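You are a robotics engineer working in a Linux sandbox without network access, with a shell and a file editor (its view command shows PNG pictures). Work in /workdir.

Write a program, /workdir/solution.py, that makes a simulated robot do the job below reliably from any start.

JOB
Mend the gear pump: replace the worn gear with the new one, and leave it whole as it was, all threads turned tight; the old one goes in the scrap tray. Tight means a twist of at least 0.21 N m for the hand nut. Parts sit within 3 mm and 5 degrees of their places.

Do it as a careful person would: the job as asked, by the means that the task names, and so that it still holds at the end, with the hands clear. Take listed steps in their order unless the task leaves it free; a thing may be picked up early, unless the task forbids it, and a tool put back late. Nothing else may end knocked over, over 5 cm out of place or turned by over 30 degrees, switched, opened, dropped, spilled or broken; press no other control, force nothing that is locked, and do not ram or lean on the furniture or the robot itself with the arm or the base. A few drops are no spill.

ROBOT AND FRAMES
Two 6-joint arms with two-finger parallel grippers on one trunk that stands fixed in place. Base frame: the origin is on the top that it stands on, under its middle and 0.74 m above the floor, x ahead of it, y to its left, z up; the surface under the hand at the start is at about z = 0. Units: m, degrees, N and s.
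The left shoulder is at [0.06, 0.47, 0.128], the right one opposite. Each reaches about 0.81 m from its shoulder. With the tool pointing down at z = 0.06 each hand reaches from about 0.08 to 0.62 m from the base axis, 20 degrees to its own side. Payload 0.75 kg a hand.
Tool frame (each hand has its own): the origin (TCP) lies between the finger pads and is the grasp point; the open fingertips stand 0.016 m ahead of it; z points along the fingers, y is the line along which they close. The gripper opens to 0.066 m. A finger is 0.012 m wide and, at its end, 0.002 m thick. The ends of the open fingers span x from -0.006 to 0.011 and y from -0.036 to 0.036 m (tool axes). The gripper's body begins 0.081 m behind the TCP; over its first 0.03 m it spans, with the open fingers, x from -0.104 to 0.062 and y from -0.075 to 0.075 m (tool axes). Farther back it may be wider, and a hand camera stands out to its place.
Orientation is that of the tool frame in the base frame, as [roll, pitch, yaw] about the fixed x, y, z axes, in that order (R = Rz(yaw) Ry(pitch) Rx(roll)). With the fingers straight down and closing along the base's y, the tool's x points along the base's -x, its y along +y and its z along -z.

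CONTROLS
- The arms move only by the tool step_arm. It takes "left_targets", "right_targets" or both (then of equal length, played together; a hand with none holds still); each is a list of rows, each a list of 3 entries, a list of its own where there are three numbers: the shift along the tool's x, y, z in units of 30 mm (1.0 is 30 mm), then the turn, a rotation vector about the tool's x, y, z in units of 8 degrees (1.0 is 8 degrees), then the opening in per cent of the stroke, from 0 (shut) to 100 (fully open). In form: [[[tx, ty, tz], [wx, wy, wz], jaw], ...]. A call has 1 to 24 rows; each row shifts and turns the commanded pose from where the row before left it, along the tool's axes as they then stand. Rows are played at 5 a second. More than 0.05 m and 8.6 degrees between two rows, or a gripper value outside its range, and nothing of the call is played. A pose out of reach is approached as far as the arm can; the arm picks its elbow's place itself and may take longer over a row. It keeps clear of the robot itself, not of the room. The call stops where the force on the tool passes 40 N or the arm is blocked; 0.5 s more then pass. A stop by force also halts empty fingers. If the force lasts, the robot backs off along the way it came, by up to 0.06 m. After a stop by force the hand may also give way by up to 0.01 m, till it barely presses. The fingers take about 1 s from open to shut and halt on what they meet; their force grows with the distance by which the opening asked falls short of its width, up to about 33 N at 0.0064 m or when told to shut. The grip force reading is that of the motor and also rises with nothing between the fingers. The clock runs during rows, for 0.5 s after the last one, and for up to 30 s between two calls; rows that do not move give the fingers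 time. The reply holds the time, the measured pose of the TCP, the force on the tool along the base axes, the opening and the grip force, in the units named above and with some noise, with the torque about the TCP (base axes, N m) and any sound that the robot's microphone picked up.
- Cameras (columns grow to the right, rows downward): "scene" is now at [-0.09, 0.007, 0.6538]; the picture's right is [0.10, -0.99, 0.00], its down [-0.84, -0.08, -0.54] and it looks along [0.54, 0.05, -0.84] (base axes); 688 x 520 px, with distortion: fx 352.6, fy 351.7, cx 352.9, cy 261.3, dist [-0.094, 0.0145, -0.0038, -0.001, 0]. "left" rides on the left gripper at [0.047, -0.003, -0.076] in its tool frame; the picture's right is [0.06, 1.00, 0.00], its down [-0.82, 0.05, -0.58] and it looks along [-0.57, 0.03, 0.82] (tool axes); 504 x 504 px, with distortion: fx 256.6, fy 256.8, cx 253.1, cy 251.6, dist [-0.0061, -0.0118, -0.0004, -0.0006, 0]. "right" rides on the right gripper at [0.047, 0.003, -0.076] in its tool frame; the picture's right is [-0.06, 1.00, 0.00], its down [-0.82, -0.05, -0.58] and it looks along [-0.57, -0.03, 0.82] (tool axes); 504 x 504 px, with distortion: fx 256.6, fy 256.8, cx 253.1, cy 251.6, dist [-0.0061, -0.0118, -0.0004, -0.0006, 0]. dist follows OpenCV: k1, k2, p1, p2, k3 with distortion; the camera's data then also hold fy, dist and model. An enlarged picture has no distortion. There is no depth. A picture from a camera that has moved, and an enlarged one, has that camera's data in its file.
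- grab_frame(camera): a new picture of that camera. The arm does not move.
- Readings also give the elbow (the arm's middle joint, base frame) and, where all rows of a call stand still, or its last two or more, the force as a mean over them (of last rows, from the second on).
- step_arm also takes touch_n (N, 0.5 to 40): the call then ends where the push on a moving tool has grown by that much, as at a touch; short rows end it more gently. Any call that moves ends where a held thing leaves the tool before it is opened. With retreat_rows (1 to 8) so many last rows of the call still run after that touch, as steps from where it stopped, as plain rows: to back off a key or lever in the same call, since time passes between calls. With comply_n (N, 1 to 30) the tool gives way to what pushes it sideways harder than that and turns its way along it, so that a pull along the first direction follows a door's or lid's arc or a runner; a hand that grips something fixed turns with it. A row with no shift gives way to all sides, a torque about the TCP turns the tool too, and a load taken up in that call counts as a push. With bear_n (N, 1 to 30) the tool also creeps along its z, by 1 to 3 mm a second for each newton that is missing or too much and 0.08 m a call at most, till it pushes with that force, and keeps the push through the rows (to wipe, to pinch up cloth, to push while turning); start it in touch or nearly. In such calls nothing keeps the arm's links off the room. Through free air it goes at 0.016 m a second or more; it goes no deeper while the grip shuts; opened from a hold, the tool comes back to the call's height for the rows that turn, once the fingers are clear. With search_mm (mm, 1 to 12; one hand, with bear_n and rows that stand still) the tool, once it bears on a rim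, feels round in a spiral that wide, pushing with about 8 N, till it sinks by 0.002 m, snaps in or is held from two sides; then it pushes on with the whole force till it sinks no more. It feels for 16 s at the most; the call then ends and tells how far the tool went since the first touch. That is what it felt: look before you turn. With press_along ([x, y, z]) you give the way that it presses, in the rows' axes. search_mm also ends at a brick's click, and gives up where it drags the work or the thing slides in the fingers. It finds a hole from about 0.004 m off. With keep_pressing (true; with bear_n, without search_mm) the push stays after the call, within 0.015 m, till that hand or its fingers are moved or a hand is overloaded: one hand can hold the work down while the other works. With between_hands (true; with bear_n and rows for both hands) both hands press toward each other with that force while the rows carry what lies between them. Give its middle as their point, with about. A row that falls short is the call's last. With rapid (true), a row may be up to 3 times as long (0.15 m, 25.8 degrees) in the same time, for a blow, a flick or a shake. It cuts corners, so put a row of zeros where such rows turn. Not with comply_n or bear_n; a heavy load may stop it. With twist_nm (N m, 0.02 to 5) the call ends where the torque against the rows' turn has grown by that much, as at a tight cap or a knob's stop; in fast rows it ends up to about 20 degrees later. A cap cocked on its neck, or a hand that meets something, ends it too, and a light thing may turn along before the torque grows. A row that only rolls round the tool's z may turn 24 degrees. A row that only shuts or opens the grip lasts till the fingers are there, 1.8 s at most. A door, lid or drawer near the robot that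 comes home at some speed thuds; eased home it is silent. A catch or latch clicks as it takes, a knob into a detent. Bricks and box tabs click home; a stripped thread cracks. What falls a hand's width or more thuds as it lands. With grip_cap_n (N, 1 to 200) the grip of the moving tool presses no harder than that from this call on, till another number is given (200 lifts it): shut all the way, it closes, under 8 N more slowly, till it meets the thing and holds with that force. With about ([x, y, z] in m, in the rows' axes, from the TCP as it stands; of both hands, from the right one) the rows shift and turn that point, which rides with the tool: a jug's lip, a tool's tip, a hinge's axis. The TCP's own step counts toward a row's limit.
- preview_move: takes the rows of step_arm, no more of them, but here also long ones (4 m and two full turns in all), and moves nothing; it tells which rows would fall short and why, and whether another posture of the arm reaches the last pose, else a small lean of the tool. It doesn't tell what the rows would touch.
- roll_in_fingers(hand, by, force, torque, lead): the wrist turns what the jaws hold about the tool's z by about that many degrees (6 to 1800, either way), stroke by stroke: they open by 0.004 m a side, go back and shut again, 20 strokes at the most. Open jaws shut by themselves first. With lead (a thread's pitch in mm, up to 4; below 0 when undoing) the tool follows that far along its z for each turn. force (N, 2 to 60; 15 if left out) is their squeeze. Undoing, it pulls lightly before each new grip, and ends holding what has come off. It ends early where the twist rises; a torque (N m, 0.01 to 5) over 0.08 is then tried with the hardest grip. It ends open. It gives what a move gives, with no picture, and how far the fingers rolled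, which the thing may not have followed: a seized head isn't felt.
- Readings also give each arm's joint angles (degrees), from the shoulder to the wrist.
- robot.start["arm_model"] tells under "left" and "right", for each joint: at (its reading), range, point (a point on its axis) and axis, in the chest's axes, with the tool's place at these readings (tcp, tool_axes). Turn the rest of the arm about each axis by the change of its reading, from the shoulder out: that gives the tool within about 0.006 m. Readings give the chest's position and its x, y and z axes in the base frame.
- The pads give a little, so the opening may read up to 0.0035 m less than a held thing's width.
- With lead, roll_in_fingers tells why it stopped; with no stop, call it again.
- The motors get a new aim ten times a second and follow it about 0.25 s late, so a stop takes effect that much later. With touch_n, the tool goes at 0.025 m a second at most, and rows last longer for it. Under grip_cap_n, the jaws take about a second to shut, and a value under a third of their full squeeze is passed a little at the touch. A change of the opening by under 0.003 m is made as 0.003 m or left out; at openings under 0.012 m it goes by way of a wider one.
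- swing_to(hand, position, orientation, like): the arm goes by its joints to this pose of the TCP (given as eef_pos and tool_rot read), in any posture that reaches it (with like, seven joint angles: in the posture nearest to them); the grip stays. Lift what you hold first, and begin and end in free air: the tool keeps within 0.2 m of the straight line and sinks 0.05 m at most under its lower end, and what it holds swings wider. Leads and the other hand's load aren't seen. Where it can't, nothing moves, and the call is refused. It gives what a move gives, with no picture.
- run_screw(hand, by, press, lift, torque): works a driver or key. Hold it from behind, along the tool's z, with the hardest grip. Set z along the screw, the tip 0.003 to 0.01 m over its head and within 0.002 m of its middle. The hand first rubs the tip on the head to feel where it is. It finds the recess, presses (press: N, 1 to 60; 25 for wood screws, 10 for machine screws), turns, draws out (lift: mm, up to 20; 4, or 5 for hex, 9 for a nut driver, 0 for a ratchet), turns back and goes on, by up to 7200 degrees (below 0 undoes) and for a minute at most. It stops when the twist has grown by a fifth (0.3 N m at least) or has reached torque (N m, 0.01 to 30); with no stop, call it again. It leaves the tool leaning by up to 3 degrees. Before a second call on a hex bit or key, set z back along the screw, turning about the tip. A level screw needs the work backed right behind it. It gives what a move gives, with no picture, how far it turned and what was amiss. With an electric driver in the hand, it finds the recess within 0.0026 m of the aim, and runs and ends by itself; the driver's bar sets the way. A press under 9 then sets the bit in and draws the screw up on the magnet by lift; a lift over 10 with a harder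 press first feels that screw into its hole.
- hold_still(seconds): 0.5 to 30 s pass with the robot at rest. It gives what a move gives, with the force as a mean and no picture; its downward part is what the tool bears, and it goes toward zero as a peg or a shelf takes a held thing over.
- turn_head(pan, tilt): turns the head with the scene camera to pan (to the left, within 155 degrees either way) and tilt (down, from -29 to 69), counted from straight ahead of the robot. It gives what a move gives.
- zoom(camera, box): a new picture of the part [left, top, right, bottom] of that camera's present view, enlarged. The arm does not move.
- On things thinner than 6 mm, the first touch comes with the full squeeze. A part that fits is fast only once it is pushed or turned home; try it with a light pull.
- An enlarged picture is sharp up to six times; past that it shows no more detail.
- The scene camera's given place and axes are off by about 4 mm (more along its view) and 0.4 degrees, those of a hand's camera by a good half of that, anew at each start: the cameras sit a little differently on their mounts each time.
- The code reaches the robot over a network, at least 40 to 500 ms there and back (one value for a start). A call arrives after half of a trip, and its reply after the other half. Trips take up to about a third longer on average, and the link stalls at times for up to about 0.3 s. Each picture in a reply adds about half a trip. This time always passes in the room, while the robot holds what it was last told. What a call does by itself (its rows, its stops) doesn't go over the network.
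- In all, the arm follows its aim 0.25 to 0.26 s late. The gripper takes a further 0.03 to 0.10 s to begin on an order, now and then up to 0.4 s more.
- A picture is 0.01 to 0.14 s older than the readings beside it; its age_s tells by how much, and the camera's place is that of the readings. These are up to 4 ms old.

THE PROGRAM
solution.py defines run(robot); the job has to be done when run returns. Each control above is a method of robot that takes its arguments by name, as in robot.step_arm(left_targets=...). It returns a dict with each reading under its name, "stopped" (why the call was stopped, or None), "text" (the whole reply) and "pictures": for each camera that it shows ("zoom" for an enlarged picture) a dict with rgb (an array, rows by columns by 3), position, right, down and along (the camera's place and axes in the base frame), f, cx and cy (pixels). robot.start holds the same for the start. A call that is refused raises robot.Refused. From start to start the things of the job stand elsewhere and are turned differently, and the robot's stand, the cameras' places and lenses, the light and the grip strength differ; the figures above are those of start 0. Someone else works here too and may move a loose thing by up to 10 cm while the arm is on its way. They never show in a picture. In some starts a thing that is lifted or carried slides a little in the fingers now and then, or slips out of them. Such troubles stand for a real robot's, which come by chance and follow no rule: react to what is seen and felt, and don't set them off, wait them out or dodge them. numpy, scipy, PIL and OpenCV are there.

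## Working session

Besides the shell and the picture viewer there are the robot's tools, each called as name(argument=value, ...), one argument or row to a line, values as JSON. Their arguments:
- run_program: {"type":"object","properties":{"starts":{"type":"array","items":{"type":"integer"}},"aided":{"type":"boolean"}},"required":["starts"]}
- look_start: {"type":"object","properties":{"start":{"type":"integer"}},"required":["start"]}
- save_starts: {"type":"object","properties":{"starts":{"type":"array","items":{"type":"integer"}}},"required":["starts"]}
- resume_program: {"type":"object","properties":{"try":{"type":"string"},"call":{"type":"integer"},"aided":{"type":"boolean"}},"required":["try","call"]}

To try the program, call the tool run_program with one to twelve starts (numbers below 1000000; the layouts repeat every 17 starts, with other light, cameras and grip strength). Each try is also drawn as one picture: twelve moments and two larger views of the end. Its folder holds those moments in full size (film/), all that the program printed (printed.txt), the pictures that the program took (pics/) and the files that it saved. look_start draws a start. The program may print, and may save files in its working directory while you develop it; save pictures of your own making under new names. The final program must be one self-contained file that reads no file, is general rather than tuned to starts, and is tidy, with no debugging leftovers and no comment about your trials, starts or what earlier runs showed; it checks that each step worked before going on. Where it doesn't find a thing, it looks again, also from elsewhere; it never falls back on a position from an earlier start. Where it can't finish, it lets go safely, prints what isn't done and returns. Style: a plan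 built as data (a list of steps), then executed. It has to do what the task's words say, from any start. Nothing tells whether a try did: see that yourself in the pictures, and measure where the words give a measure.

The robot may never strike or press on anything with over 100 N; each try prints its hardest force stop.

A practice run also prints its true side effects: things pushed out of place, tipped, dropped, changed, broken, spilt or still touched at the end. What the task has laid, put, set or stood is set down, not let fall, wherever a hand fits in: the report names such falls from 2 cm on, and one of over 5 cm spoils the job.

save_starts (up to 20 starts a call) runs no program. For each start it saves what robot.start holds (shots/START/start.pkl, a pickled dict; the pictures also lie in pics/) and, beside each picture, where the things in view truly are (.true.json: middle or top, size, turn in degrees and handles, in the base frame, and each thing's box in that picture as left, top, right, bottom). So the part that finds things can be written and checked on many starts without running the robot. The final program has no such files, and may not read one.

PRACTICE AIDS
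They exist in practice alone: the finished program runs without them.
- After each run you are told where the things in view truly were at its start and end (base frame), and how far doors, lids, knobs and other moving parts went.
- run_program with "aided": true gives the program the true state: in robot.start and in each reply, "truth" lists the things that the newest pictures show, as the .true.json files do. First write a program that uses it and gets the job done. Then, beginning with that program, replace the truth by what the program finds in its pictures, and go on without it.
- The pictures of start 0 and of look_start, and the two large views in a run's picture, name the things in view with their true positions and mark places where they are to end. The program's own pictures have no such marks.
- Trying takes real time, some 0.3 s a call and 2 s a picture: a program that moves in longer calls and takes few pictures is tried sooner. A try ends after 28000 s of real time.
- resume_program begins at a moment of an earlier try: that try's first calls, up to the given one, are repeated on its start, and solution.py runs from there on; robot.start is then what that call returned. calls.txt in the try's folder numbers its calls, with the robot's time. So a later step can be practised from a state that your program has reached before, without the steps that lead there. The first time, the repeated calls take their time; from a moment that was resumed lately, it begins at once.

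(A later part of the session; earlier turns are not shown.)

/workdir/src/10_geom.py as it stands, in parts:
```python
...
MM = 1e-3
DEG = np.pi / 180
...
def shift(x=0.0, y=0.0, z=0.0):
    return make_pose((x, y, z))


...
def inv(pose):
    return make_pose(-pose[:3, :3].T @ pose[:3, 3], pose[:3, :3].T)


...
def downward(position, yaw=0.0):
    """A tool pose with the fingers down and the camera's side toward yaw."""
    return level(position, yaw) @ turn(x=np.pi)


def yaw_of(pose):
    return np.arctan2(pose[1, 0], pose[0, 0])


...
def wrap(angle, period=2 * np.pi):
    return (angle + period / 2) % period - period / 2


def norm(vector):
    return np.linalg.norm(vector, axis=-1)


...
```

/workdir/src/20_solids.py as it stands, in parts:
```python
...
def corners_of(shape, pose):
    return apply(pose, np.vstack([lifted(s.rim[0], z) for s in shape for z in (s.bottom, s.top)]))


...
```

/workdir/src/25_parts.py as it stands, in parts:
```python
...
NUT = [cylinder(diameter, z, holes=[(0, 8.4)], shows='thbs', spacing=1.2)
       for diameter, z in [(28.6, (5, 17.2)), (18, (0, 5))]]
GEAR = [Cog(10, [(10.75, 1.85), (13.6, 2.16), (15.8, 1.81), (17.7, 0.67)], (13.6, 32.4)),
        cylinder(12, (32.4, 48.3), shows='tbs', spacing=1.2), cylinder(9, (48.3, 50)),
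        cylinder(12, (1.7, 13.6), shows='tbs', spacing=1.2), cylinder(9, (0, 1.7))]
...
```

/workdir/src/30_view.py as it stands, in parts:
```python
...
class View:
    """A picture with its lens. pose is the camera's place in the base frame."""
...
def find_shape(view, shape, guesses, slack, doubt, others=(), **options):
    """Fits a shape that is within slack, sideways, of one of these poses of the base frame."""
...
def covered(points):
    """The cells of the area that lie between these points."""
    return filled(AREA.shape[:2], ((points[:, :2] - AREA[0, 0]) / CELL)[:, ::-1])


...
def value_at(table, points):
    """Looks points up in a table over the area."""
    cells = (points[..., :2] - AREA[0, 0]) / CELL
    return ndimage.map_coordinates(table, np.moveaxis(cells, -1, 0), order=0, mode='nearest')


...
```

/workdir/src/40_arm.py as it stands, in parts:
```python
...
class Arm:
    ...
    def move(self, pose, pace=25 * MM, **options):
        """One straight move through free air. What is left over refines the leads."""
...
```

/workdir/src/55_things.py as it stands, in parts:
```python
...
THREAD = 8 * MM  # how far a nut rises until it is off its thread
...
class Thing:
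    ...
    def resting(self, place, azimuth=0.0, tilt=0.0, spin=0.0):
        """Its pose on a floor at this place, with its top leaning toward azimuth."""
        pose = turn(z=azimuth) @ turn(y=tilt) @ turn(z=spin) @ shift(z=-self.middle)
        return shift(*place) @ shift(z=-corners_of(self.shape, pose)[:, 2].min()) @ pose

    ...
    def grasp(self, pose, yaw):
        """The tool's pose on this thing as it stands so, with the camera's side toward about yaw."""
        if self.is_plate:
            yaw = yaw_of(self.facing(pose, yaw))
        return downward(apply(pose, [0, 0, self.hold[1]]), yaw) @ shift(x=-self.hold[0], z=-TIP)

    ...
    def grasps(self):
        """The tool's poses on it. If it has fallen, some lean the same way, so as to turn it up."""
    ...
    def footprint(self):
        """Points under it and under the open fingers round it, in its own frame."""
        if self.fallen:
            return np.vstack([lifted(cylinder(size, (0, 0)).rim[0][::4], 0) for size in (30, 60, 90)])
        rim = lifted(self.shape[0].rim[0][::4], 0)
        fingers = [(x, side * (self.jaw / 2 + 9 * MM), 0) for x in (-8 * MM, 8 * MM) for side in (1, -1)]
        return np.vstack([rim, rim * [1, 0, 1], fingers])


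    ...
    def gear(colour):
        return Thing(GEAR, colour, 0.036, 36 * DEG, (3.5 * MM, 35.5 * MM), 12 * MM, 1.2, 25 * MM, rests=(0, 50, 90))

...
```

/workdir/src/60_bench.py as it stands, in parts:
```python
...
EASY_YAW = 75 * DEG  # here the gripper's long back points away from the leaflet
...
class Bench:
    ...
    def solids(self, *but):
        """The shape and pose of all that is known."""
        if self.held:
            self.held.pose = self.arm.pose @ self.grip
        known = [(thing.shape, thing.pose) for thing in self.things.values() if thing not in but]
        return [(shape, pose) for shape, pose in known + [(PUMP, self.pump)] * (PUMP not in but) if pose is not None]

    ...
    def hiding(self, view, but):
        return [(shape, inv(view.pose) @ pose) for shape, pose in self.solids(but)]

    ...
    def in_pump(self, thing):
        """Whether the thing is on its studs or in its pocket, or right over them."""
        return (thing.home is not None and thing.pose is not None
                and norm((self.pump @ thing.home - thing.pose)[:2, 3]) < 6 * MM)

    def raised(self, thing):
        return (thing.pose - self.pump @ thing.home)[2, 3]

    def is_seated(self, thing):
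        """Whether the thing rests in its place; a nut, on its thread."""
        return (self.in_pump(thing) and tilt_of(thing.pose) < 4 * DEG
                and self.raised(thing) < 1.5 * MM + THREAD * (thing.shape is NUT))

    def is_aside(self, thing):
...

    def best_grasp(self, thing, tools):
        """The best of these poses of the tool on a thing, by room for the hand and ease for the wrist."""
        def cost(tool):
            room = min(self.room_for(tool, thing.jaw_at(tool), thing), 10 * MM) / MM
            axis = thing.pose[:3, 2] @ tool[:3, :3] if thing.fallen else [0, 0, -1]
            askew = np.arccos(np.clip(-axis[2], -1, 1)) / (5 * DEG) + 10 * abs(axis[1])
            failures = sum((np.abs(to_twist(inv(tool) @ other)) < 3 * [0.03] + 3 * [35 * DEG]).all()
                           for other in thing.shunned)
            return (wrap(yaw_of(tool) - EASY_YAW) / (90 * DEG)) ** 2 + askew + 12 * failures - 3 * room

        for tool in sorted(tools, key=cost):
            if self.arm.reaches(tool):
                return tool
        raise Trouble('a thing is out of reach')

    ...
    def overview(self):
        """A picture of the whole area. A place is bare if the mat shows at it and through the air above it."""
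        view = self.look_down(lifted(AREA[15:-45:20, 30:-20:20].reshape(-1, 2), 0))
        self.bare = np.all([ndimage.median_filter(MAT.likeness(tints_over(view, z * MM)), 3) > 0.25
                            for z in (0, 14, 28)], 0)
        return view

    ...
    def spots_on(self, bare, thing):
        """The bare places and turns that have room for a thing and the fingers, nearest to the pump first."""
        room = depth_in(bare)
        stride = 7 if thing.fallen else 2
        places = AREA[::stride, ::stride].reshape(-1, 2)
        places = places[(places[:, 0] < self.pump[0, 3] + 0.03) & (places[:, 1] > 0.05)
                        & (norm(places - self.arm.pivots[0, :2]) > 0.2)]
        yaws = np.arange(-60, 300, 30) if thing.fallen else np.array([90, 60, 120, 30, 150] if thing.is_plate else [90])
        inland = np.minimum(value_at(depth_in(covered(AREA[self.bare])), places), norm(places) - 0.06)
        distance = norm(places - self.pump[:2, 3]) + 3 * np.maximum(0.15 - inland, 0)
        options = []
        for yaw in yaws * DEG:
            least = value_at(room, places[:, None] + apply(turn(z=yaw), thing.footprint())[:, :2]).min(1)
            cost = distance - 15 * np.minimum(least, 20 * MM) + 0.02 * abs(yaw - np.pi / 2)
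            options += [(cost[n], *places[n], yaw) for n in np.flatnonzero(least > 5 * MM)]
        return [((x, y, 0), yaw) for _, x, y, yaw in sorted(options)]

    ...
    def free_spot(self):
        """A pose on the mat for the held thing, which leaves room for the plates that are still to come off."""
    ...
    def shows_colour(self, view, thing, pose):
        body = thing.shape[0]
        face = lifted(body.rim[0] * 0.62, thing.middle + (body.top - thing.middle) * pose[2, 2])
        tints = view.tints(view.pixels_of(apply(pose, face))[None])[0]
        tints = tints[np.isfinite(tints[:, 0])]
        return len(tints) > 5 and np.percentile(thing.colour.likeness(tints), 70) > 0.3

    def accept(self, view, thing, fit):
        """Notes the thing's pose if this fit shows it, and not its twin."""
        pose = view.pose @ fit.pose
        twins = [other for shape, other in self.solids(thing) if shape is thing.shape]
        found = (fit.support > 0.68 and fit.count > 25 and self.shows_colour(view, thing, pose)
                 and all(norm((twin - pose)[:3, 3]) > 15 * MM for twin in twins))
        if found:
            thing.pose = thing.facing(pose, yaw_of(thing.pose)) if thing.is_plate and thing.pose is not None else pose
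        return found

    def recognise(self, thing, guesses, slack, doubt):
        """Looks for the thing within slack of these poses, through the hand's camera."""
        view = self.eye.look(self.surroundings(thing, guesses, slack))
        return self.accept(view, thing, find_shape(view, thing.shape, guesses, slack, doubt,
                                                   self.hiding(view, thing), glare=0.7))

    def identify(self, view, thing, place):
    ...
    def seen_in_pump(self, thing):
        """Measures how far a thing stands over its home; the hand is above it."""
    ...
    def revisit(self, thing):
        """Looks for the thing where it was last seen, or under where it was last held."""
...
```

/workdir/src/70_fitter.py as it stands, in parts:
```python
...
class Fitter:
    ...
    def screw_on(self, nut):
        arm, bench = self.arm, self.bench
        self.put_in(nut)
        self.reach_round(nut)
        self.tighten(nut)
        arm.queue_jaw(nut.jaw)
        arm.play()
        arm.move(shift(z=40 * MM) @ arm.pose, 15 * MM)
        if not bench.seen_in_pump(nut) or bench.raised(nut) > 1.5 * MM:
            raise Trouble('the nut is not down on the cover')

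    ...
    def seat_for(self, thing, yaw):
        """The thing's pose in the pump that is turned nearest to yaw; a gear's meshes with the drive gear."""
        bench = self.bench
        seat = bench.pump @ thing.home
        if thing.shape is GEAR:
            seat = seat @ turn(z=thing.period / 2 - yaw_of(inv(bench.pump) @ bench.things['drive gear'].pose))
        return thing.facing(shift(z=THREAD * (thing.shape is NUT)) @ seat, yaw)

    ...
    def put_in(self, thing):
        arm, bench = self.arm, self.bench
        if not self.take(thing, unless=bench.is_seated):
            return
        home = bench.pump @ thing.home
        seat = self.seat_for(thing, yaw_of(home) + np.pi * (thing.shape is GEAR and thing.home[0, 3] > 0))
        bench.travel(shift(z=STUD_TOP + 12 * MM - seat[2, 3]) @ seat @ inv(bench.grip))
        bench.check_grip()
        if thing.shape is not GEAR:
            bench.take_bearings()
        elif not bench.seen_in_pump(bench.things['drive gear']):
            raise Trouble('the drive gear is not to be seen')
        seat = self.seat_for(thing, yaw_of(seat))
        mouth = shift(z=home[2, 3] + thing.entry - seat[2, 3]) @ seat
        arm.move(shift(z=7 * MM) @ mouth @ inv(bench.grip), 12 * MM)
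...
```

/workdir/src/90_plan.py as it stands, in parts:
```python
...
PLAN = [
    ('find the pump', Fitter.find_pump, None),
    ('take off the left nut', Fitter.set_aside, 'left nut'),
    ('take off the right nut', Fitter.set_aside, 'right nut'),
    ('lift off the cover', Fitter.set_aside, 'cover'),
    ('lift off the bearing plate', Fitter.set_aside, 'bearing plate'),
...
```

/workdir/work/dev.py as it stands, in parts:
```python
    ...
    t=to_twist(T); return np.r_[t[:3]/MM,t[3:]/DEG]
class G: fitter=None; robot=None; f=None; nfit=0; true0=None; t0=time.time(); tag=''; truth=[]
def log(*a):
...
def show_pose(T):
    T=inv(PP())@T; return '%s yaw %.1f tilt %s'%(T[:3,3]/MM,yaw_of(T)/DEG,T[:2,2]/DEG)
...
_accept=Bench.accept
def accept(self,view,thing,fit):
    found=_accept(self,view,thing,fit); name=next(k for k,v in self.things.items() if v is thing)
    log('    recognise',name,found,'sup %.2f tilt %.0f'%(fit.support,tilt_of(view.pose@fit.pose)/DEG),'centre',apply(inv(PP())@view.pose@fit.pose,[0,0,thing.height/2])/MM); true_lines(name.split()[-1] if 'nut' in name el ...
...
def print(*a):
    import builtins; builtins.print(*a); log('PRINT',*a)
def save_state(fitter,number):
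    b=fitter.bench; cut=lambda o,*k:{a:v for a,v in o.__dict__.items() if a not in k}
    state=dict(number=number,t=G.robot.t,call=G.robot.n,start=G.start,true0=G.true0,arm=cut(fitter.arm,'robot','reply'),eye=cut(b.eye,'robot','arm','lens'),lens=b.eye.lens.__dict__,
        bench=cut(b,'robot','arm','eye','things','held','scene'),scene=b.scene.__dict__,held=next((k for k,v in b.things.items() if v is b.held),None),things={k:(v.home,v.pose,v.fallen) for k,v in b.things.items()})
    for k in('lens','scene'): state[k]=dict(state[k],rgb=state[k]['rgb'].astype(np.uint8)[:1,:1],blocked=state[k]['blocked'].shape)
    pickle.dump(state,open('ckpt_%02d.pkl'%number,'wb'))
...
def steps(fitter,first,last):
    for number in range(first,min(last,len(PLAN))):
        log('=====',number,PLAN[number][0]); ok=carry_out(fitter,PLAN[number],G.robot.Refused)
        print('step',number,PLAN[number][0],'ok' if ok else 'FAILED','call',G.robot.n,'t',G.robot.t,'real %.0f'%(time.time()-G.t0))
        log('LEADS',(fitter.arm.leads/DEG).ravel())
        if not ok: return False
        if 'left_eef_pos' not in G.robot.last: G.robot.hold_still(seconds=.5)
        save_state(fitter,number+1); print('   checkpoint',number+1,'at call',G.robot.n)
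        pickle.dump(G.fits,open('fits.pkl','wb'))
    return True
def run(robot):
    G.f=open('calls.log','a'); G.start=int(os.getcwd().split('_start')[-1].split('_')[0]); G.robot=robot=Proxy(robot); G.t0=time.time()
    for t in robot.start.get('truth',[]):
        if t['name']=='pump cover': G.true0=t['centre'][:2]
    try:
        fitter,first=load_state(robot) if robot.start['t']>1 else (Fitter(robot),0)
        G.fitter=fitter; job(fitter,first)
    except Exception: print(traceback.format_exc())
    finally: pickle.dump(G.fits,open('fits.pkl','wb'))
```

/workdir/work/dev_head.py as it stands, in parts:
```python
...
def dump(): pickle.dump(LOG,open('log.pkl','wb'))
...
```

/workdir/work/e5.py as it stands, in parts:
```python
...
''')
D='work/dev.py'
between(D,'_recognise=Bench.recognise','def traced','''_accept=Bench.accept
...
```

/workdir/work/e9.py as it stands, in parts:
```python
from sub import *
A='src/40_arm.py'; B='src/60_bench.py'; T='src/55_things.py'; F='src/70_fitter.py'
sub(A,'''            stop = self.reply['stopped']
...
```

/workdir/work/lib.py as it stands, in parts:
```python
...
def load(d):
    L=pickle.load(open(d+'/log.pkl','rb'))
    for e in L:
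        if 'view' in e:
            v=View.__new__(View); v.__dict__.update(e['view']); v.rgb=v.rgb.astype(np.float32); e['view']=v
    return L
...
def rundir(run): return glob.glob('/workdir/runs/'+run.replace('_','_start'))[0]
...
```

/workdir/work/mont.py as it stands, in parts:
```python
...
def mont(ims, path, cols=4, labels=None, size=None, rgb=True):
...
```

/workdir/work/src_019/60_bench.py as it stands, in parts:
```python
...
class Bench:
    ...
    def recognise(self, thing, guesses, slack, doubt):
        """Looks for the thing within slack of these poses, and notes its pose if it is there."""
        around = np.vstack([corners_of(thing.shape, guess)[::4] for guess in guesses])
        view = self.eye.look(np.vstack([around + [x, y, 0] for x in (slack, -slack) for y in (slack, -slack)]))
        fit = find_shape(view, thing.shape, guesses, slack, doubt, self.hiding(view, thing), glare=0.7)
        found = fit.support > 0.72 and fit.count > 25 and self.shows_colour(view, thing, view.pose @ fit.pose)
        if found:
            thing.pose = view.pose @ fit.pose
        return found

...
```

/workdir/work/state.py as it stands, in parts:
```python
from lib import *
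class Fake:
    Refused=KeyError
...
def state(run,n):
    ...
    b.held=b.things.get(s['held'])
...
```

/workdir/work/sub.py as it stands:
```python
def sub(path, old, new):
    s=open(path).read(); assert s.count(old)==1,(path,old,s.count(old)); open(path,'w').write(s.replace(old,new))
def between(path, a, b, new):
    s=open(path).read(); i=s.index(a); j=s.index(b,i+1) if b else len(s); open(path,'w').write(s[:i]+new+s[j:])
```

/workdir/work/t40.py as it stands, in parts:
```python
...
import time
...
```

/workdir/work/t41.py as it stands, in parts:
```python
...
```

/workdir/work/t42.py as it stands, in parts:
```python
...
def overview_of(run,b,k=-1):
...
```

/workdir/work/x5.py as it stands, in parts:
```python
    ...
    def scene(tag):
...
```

View /workdir/work/a.png

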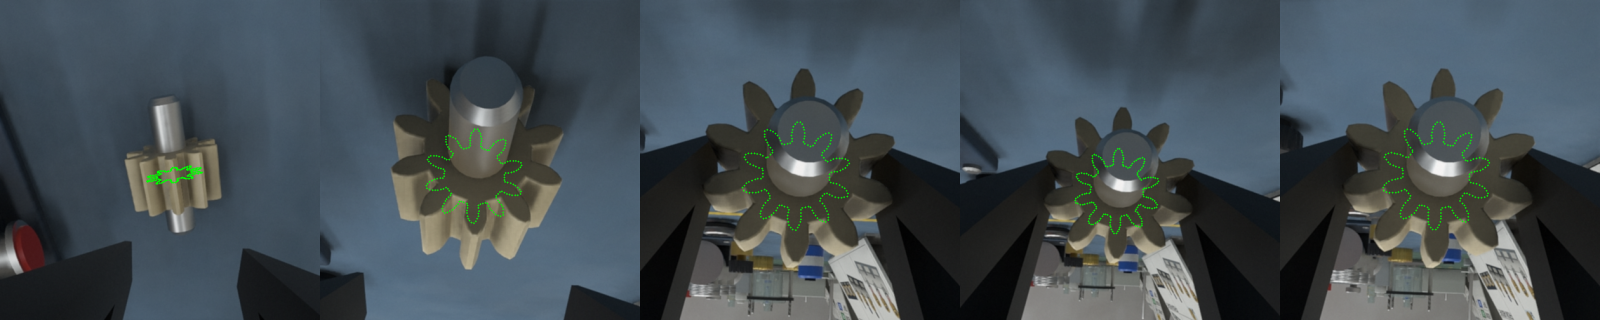

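```bash
cd /workdir && work/py - <<'E'
from sub import *
p='src/60_bench.py'
sub(p,"""        places = places[(places[:, 0] < self.pump[0, 3] + 0.03) & (places[:, 1] > 0.05)
                        & (norm(places - self.arm.pivots[0, :2]) > 0.2)]
""","""        places = places[(norm(places - self.arm.pivots[0, :2]) > 0.2) & (value_at(self.leaflet_gap, places) > 0.05)]
""")
sub(p,"""        distance = norm(places - self.pump[:2, 3]) + 3 * np.maximum(0.15 - inland, 0)
""","""        behind, across = places[:, 0] > self.pump[0, 3] + 0.03, places[:, 1] < 0.05
        distance = norm(places - self.pump[:2, 3]) + 3 * np.maximum(0.15 - inland, 0) + 0.1 * behind + 0.3 * across
""")
sub(p,"""    def accept(self, view, thing, fit):""","""    def accept(self, view, thing, fit, any_colour=False):""")
sub(p,"""fit.count > 25 and self.shows_colour(view, thing, pose)
""","""fit.count > 25 and (any_colour or self.shows_colour(view, thing, pose))
""")
sub(p,"""        return self.accept(view, thing, find_shape(view, thing.shape, guesses, slack, doubt,
                                                   self.hiding(view, thing), glare=0.7))
""","""        fit = find_shape(view, thing.shape, guesses, slack, doubt, self.hiding(view, thing), glare=0.7)
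        return self.accept(view, thing, fit, any_colour=thing.fallen)
""")
sub(p,"""                and self.raised(thing) < 1.5 * MM + THREAD * (thing.shape is NUT))
""","""                and self.raised(thing) < (THREAD + 3.5 * MM if thing.shape is NUT else 1.5 * MM))
""")
sub(p,"""    def best_grasp(self, thing, tools):
        \"\"\"The best of these poses of the tool on a thing, by room for the hand and ease for the wrist.\"\"\"
""","""    def yaw_at_pump(self, thing):
        \"\"\"Where the camera's side goes: outward at a nut, to see past the cover, and inward at a gear.\"\"\"
        return yaw_of(self.pump) + np.pi * (thing.home[0, 3] * (1 if thing.shape is GEAR else -1) > 0)

    def best_grasp(self, thing, tools):
        \"\"\"The best of these poses of the tool on a thing, by room for the hand and ease for the wrist.\"\"\"
        yaw = self.yaw_at_pump(thing) if self.in_pump(thing) else EASY_YAW

""")
sub(p,"""(wrap(yaw_of(tool) - EASY_YAW) / (90 * DEG)) ** 2 + askew""","""(wrap(yaw_of(tool) - yaw) / (90 * DEG)) ** 2 + askew""")
p='src/70_fitter.py'
sub(p,"""        seat = self.seat_for(thing, yaw_of(home) + np.pi * (thing.shape is GEAR and thing.home[0, 3] > 0))
""","""        seat = self.seat_for(thing, bench.yaw_at_pump(thing))
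""")
sub(p,"""        arm.move(shift(z=40 * MM) @ arm.pose, 15 * MM)
        if not bench.seen_in_pump(nut) or bench.raised(nut) > 1.5 * MM:
""","""        arm.move(shift(z=25 * MM) @ arm.pose, 15 * MM)
        if not bench.revisit(nut) or bench.raised(nut) > 1.5 * MM:
""")
p='work/dev.py'
sub(p,"""def accept(self,view,thing,fit):
    found=_accept(self,view,thing,fit)""","""def accept(self,view,thing,fit,**k):
    found=_accept(self,view,thing,fit,**k)""")
sub(p,"""        print('step',number,PLAN[number][0],'ok' if ok else 'FAILED','call',G.robot.n,'t',G.robot.t,'real %.0f'%(time.time()-G.t0))
""","""        (log if ok else print)('step',number,PLAN[number][0],'ok' if ok else 'FAILED','call',G.robot.n,'t',G.robot.t,'real %.0f'%(time.time()-G.t0))
""")
sub(p,"""save_state(fitter,number+1); print('   checkpoint',number+1,'at call',G.robot.n)""","""save_state(fitter,number+1); G.marks.append('%d@%d'%(number+1,G.robot.n))""")
sub(p,"""    finally: pickle.dump(G.fits,open('fits.pkl','wb'))""","""    finally: pickle.dump(G.fits,open('fits.pkl','wb')); print('ckpts',*G.marks,'real %.0f'%(time.time()-G.t0))""")
sub(p,"""tag=''; truth=[]""","""tag=''; truth=[]; marks=[]""")
E
cat > work/t44.py <<'E'
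from t42 import *
import time
f,b=state('024_28',5); v=overview_of('024_28',b); b.look_down=lambda at:v
th=b.held=b.things['wear plate']; b.grip=inv(th.grasp(np.eye(4),0)); b.arm.reading=b.pump@downward((0,0,.13),0)
t0=time.time(); print(show_pose(b.free_spot()),time.time()-t0)
f,b=state('024_25',8); v=overview_of('024_25',b); b.look_down=lambda at:v
th=b.things['new gear']; th.pose=th.resting((.369,.289,0),-np.pi/2,np.pi/2); th.fallen=True
tool=b.best_grasp(th,th.grasps()); print(show_pose(tool)); b.held=th; b.grip=inv(tool)@th.pose; b.arm.reading=shift(z=.02)@tool
t0=time.time(); s=b.free_spot(); print(show_pose(s),show_pose(s@inv(b.grip)),time.time()-t0)
E
work/py work/t44.py; work/py work/t40.py
```

```text
Traceback (most recent call last):
  File "/workdir/work/t44.py", line 5, in <module>
    t0=time.time(); print(show_pose(b.free_spot()),time.time()-t0)
                                    ~~~~~~~~~~~^^
  File "/workdir/src/60_bench.py", line 205, in free_spot
    raise Trouble('there is no free place on the mat')
lib.Trouble: there is no free place on the mat
```

View /workdir/work/a.png

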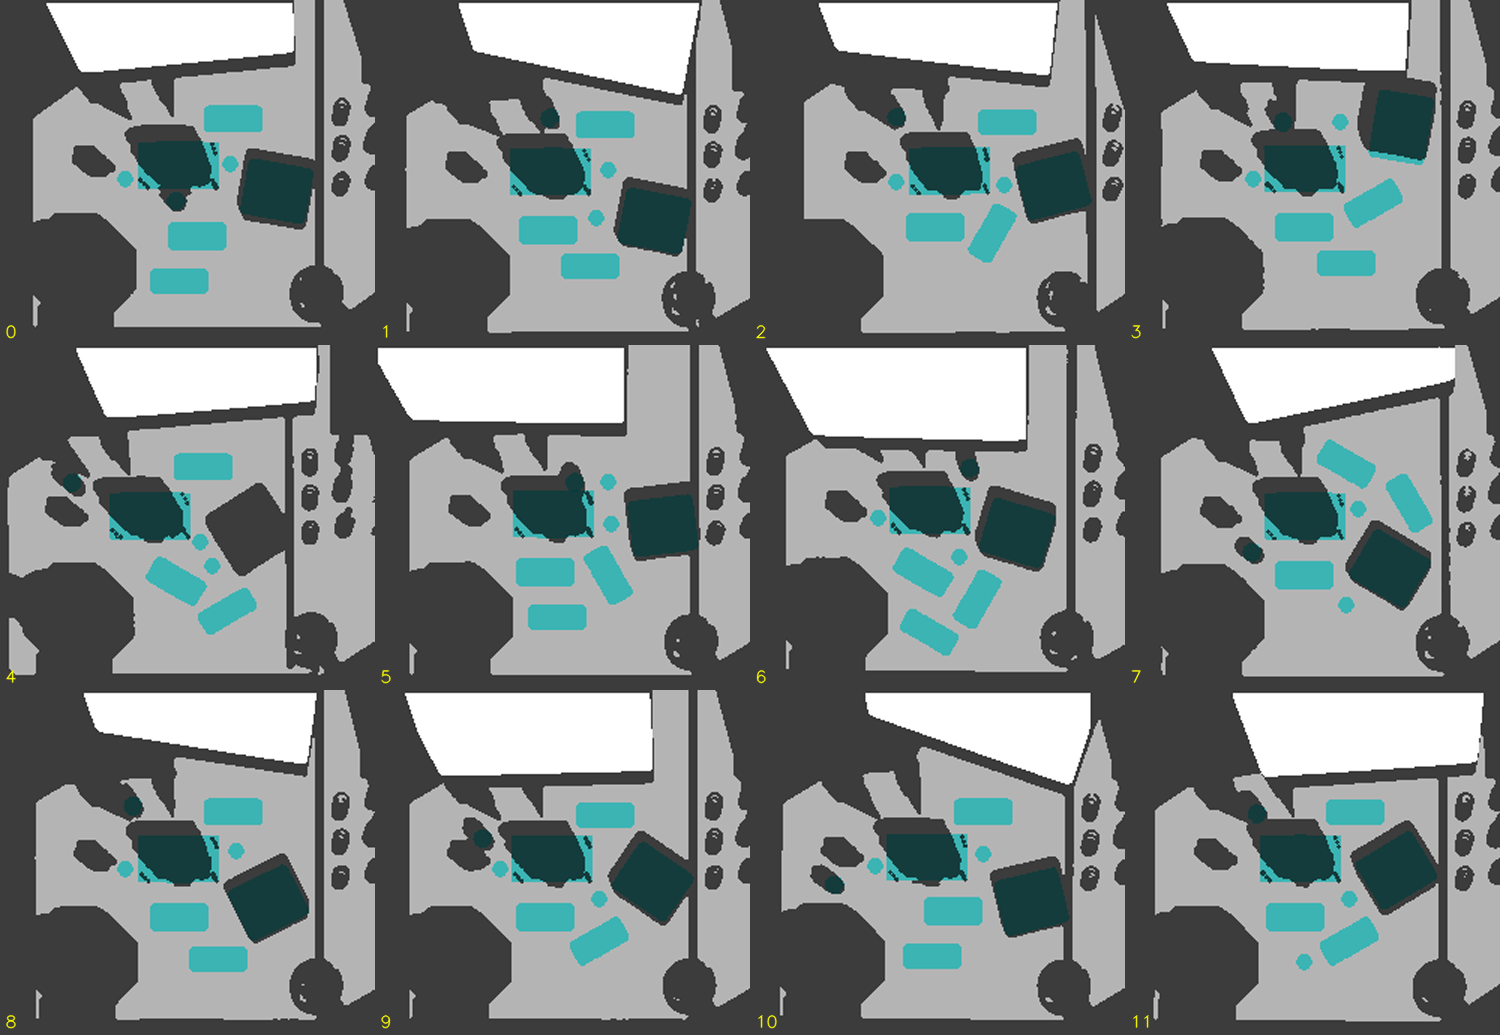

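```bash
cd /workdir && sed -i 's/; b.arm.reading=[^;]*$//' work/t44.py && work/py work/t44.py
```

```text
[354. 174.   0.] yaw 90.0 tilt 0.0 [0. 0. 1.] 0.2586789131164551
[369.   284.98  26.29] yaw -90.0 tilt 130.0 [-0.    0.77 -0.64]
[393. 195.   0.] yaw 60.0 tilt 0.0 [0. 0. 1.] [388.7  187.56  27.02] yaw 60.0 tilt 140.0 [ 0.32  0.56 -0.77] 0.09315681457519531
```

```bash
cd /workdir && cat > work/t45.py <<'E'
from t42 import *
import time
ims=[]; rng=np.random.default_rng(0)
for run in [f'020_{s}' for s in range(12)]+['024_29','024_30','024_31','024_32']:
    out=[]
    for rep in range(3):
        f,b=state(run,1); T=b.things
        js=[p for p in sorted(glob.glob(rundir(run)+'/pics/*zoom.json')) if json.load(open(p))['position'][2]>.6 and json.load(open(p)).get('f',json.load(open(p)).get('fx'))<900]
        j=json.load(open(js[-1 if run<'021' else 2])); j['rgb']=cv2.imread(js[-1 if run<'021' else 2][:-5]+'.png')[...,::-1]; j['f']=j.get('f',j.get('fx'))
        v=View(j,b.scene.mat); b.look_down=lambda at:v; b.overview(); b.overview=lambda:None
        for n in ('left nut','right nut','cover','bearing plate','wear plate'):
            th=T[n]; b.held=th; b.grip=inv(th.grasp(np.eye(4),0))
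            try: spot=b.free_spot()
            except Trouble as e: out.append('FAIL '+n); b.held=None; continue
            b.held=None; th.pose=shift(*rng.normal(0,4*MM,2))@spot
            b.bare&=~ndimage.binary_dilation(covered(corners_of(th.shape,th.pose)),iterations=1+rep)
        th=T['new gear']; n=len(b.spots_on(b.bare,T['wear plate']))
        out.append(n)
    im=np.dstack([b.bare*120+60]*3).astype(np.uint8); im[b.leaflet_gap<0]=(255,255,255)
    for k,(sh,p) in enumerate(b.solids()): im[covered(corners_of(sh,p))]=(0,160,160)
    ims.append(im[::-1,::-1]); print(run,out)
mont(ims,'work/a.png',6,None,(250,230))
E
work/py work/t45.py
```

```text
020_0 [732, 671, 652]
020_1 [177, 156, 87]
020_2 [1542, 196, 1128]
020_3 [105, 144, 156]
020_4 [439, 448, 415]
020_5 [756, 863, 649]
020_6 [217, 179, 25]
020_7 [1109, 992, 815]
020_8 [210, 88, 56]
020_9 [398, 105, 194]
020_10 [588, 553, 579]
020_11 [553, 323, 238]
024_29 [924, 823, 710]
024_30 [2588, 2225, 2081]
024_31 [826, 281, 276]
024_32 [416, 358, 283]
```

View /workdir/work/a.png

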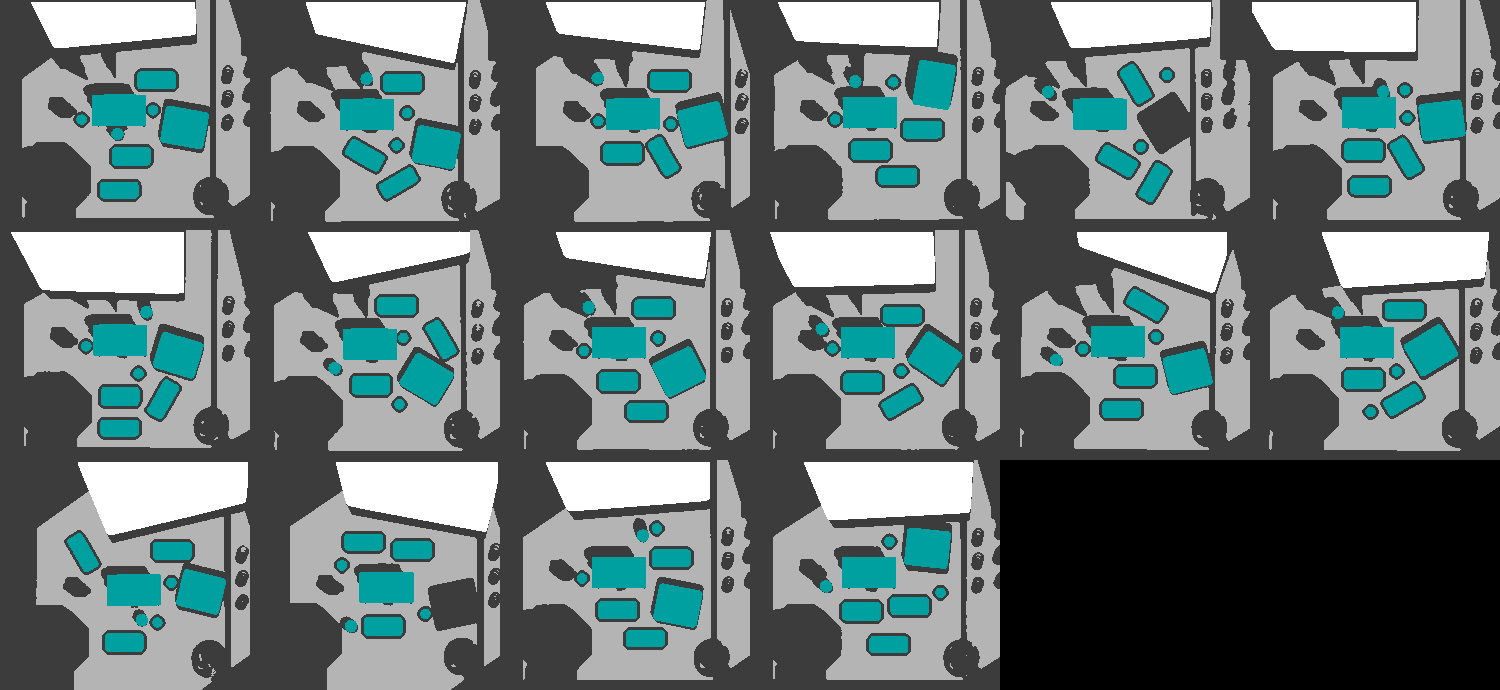

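```bash
cd /workdir && work/py - <<'E'
from sub import *
sub('src/55_things.py',"for size in (30, 60, 90)])","for size in (20, 40, 60)])")
E
./mk j2
```

```text
1869 solution.py
```

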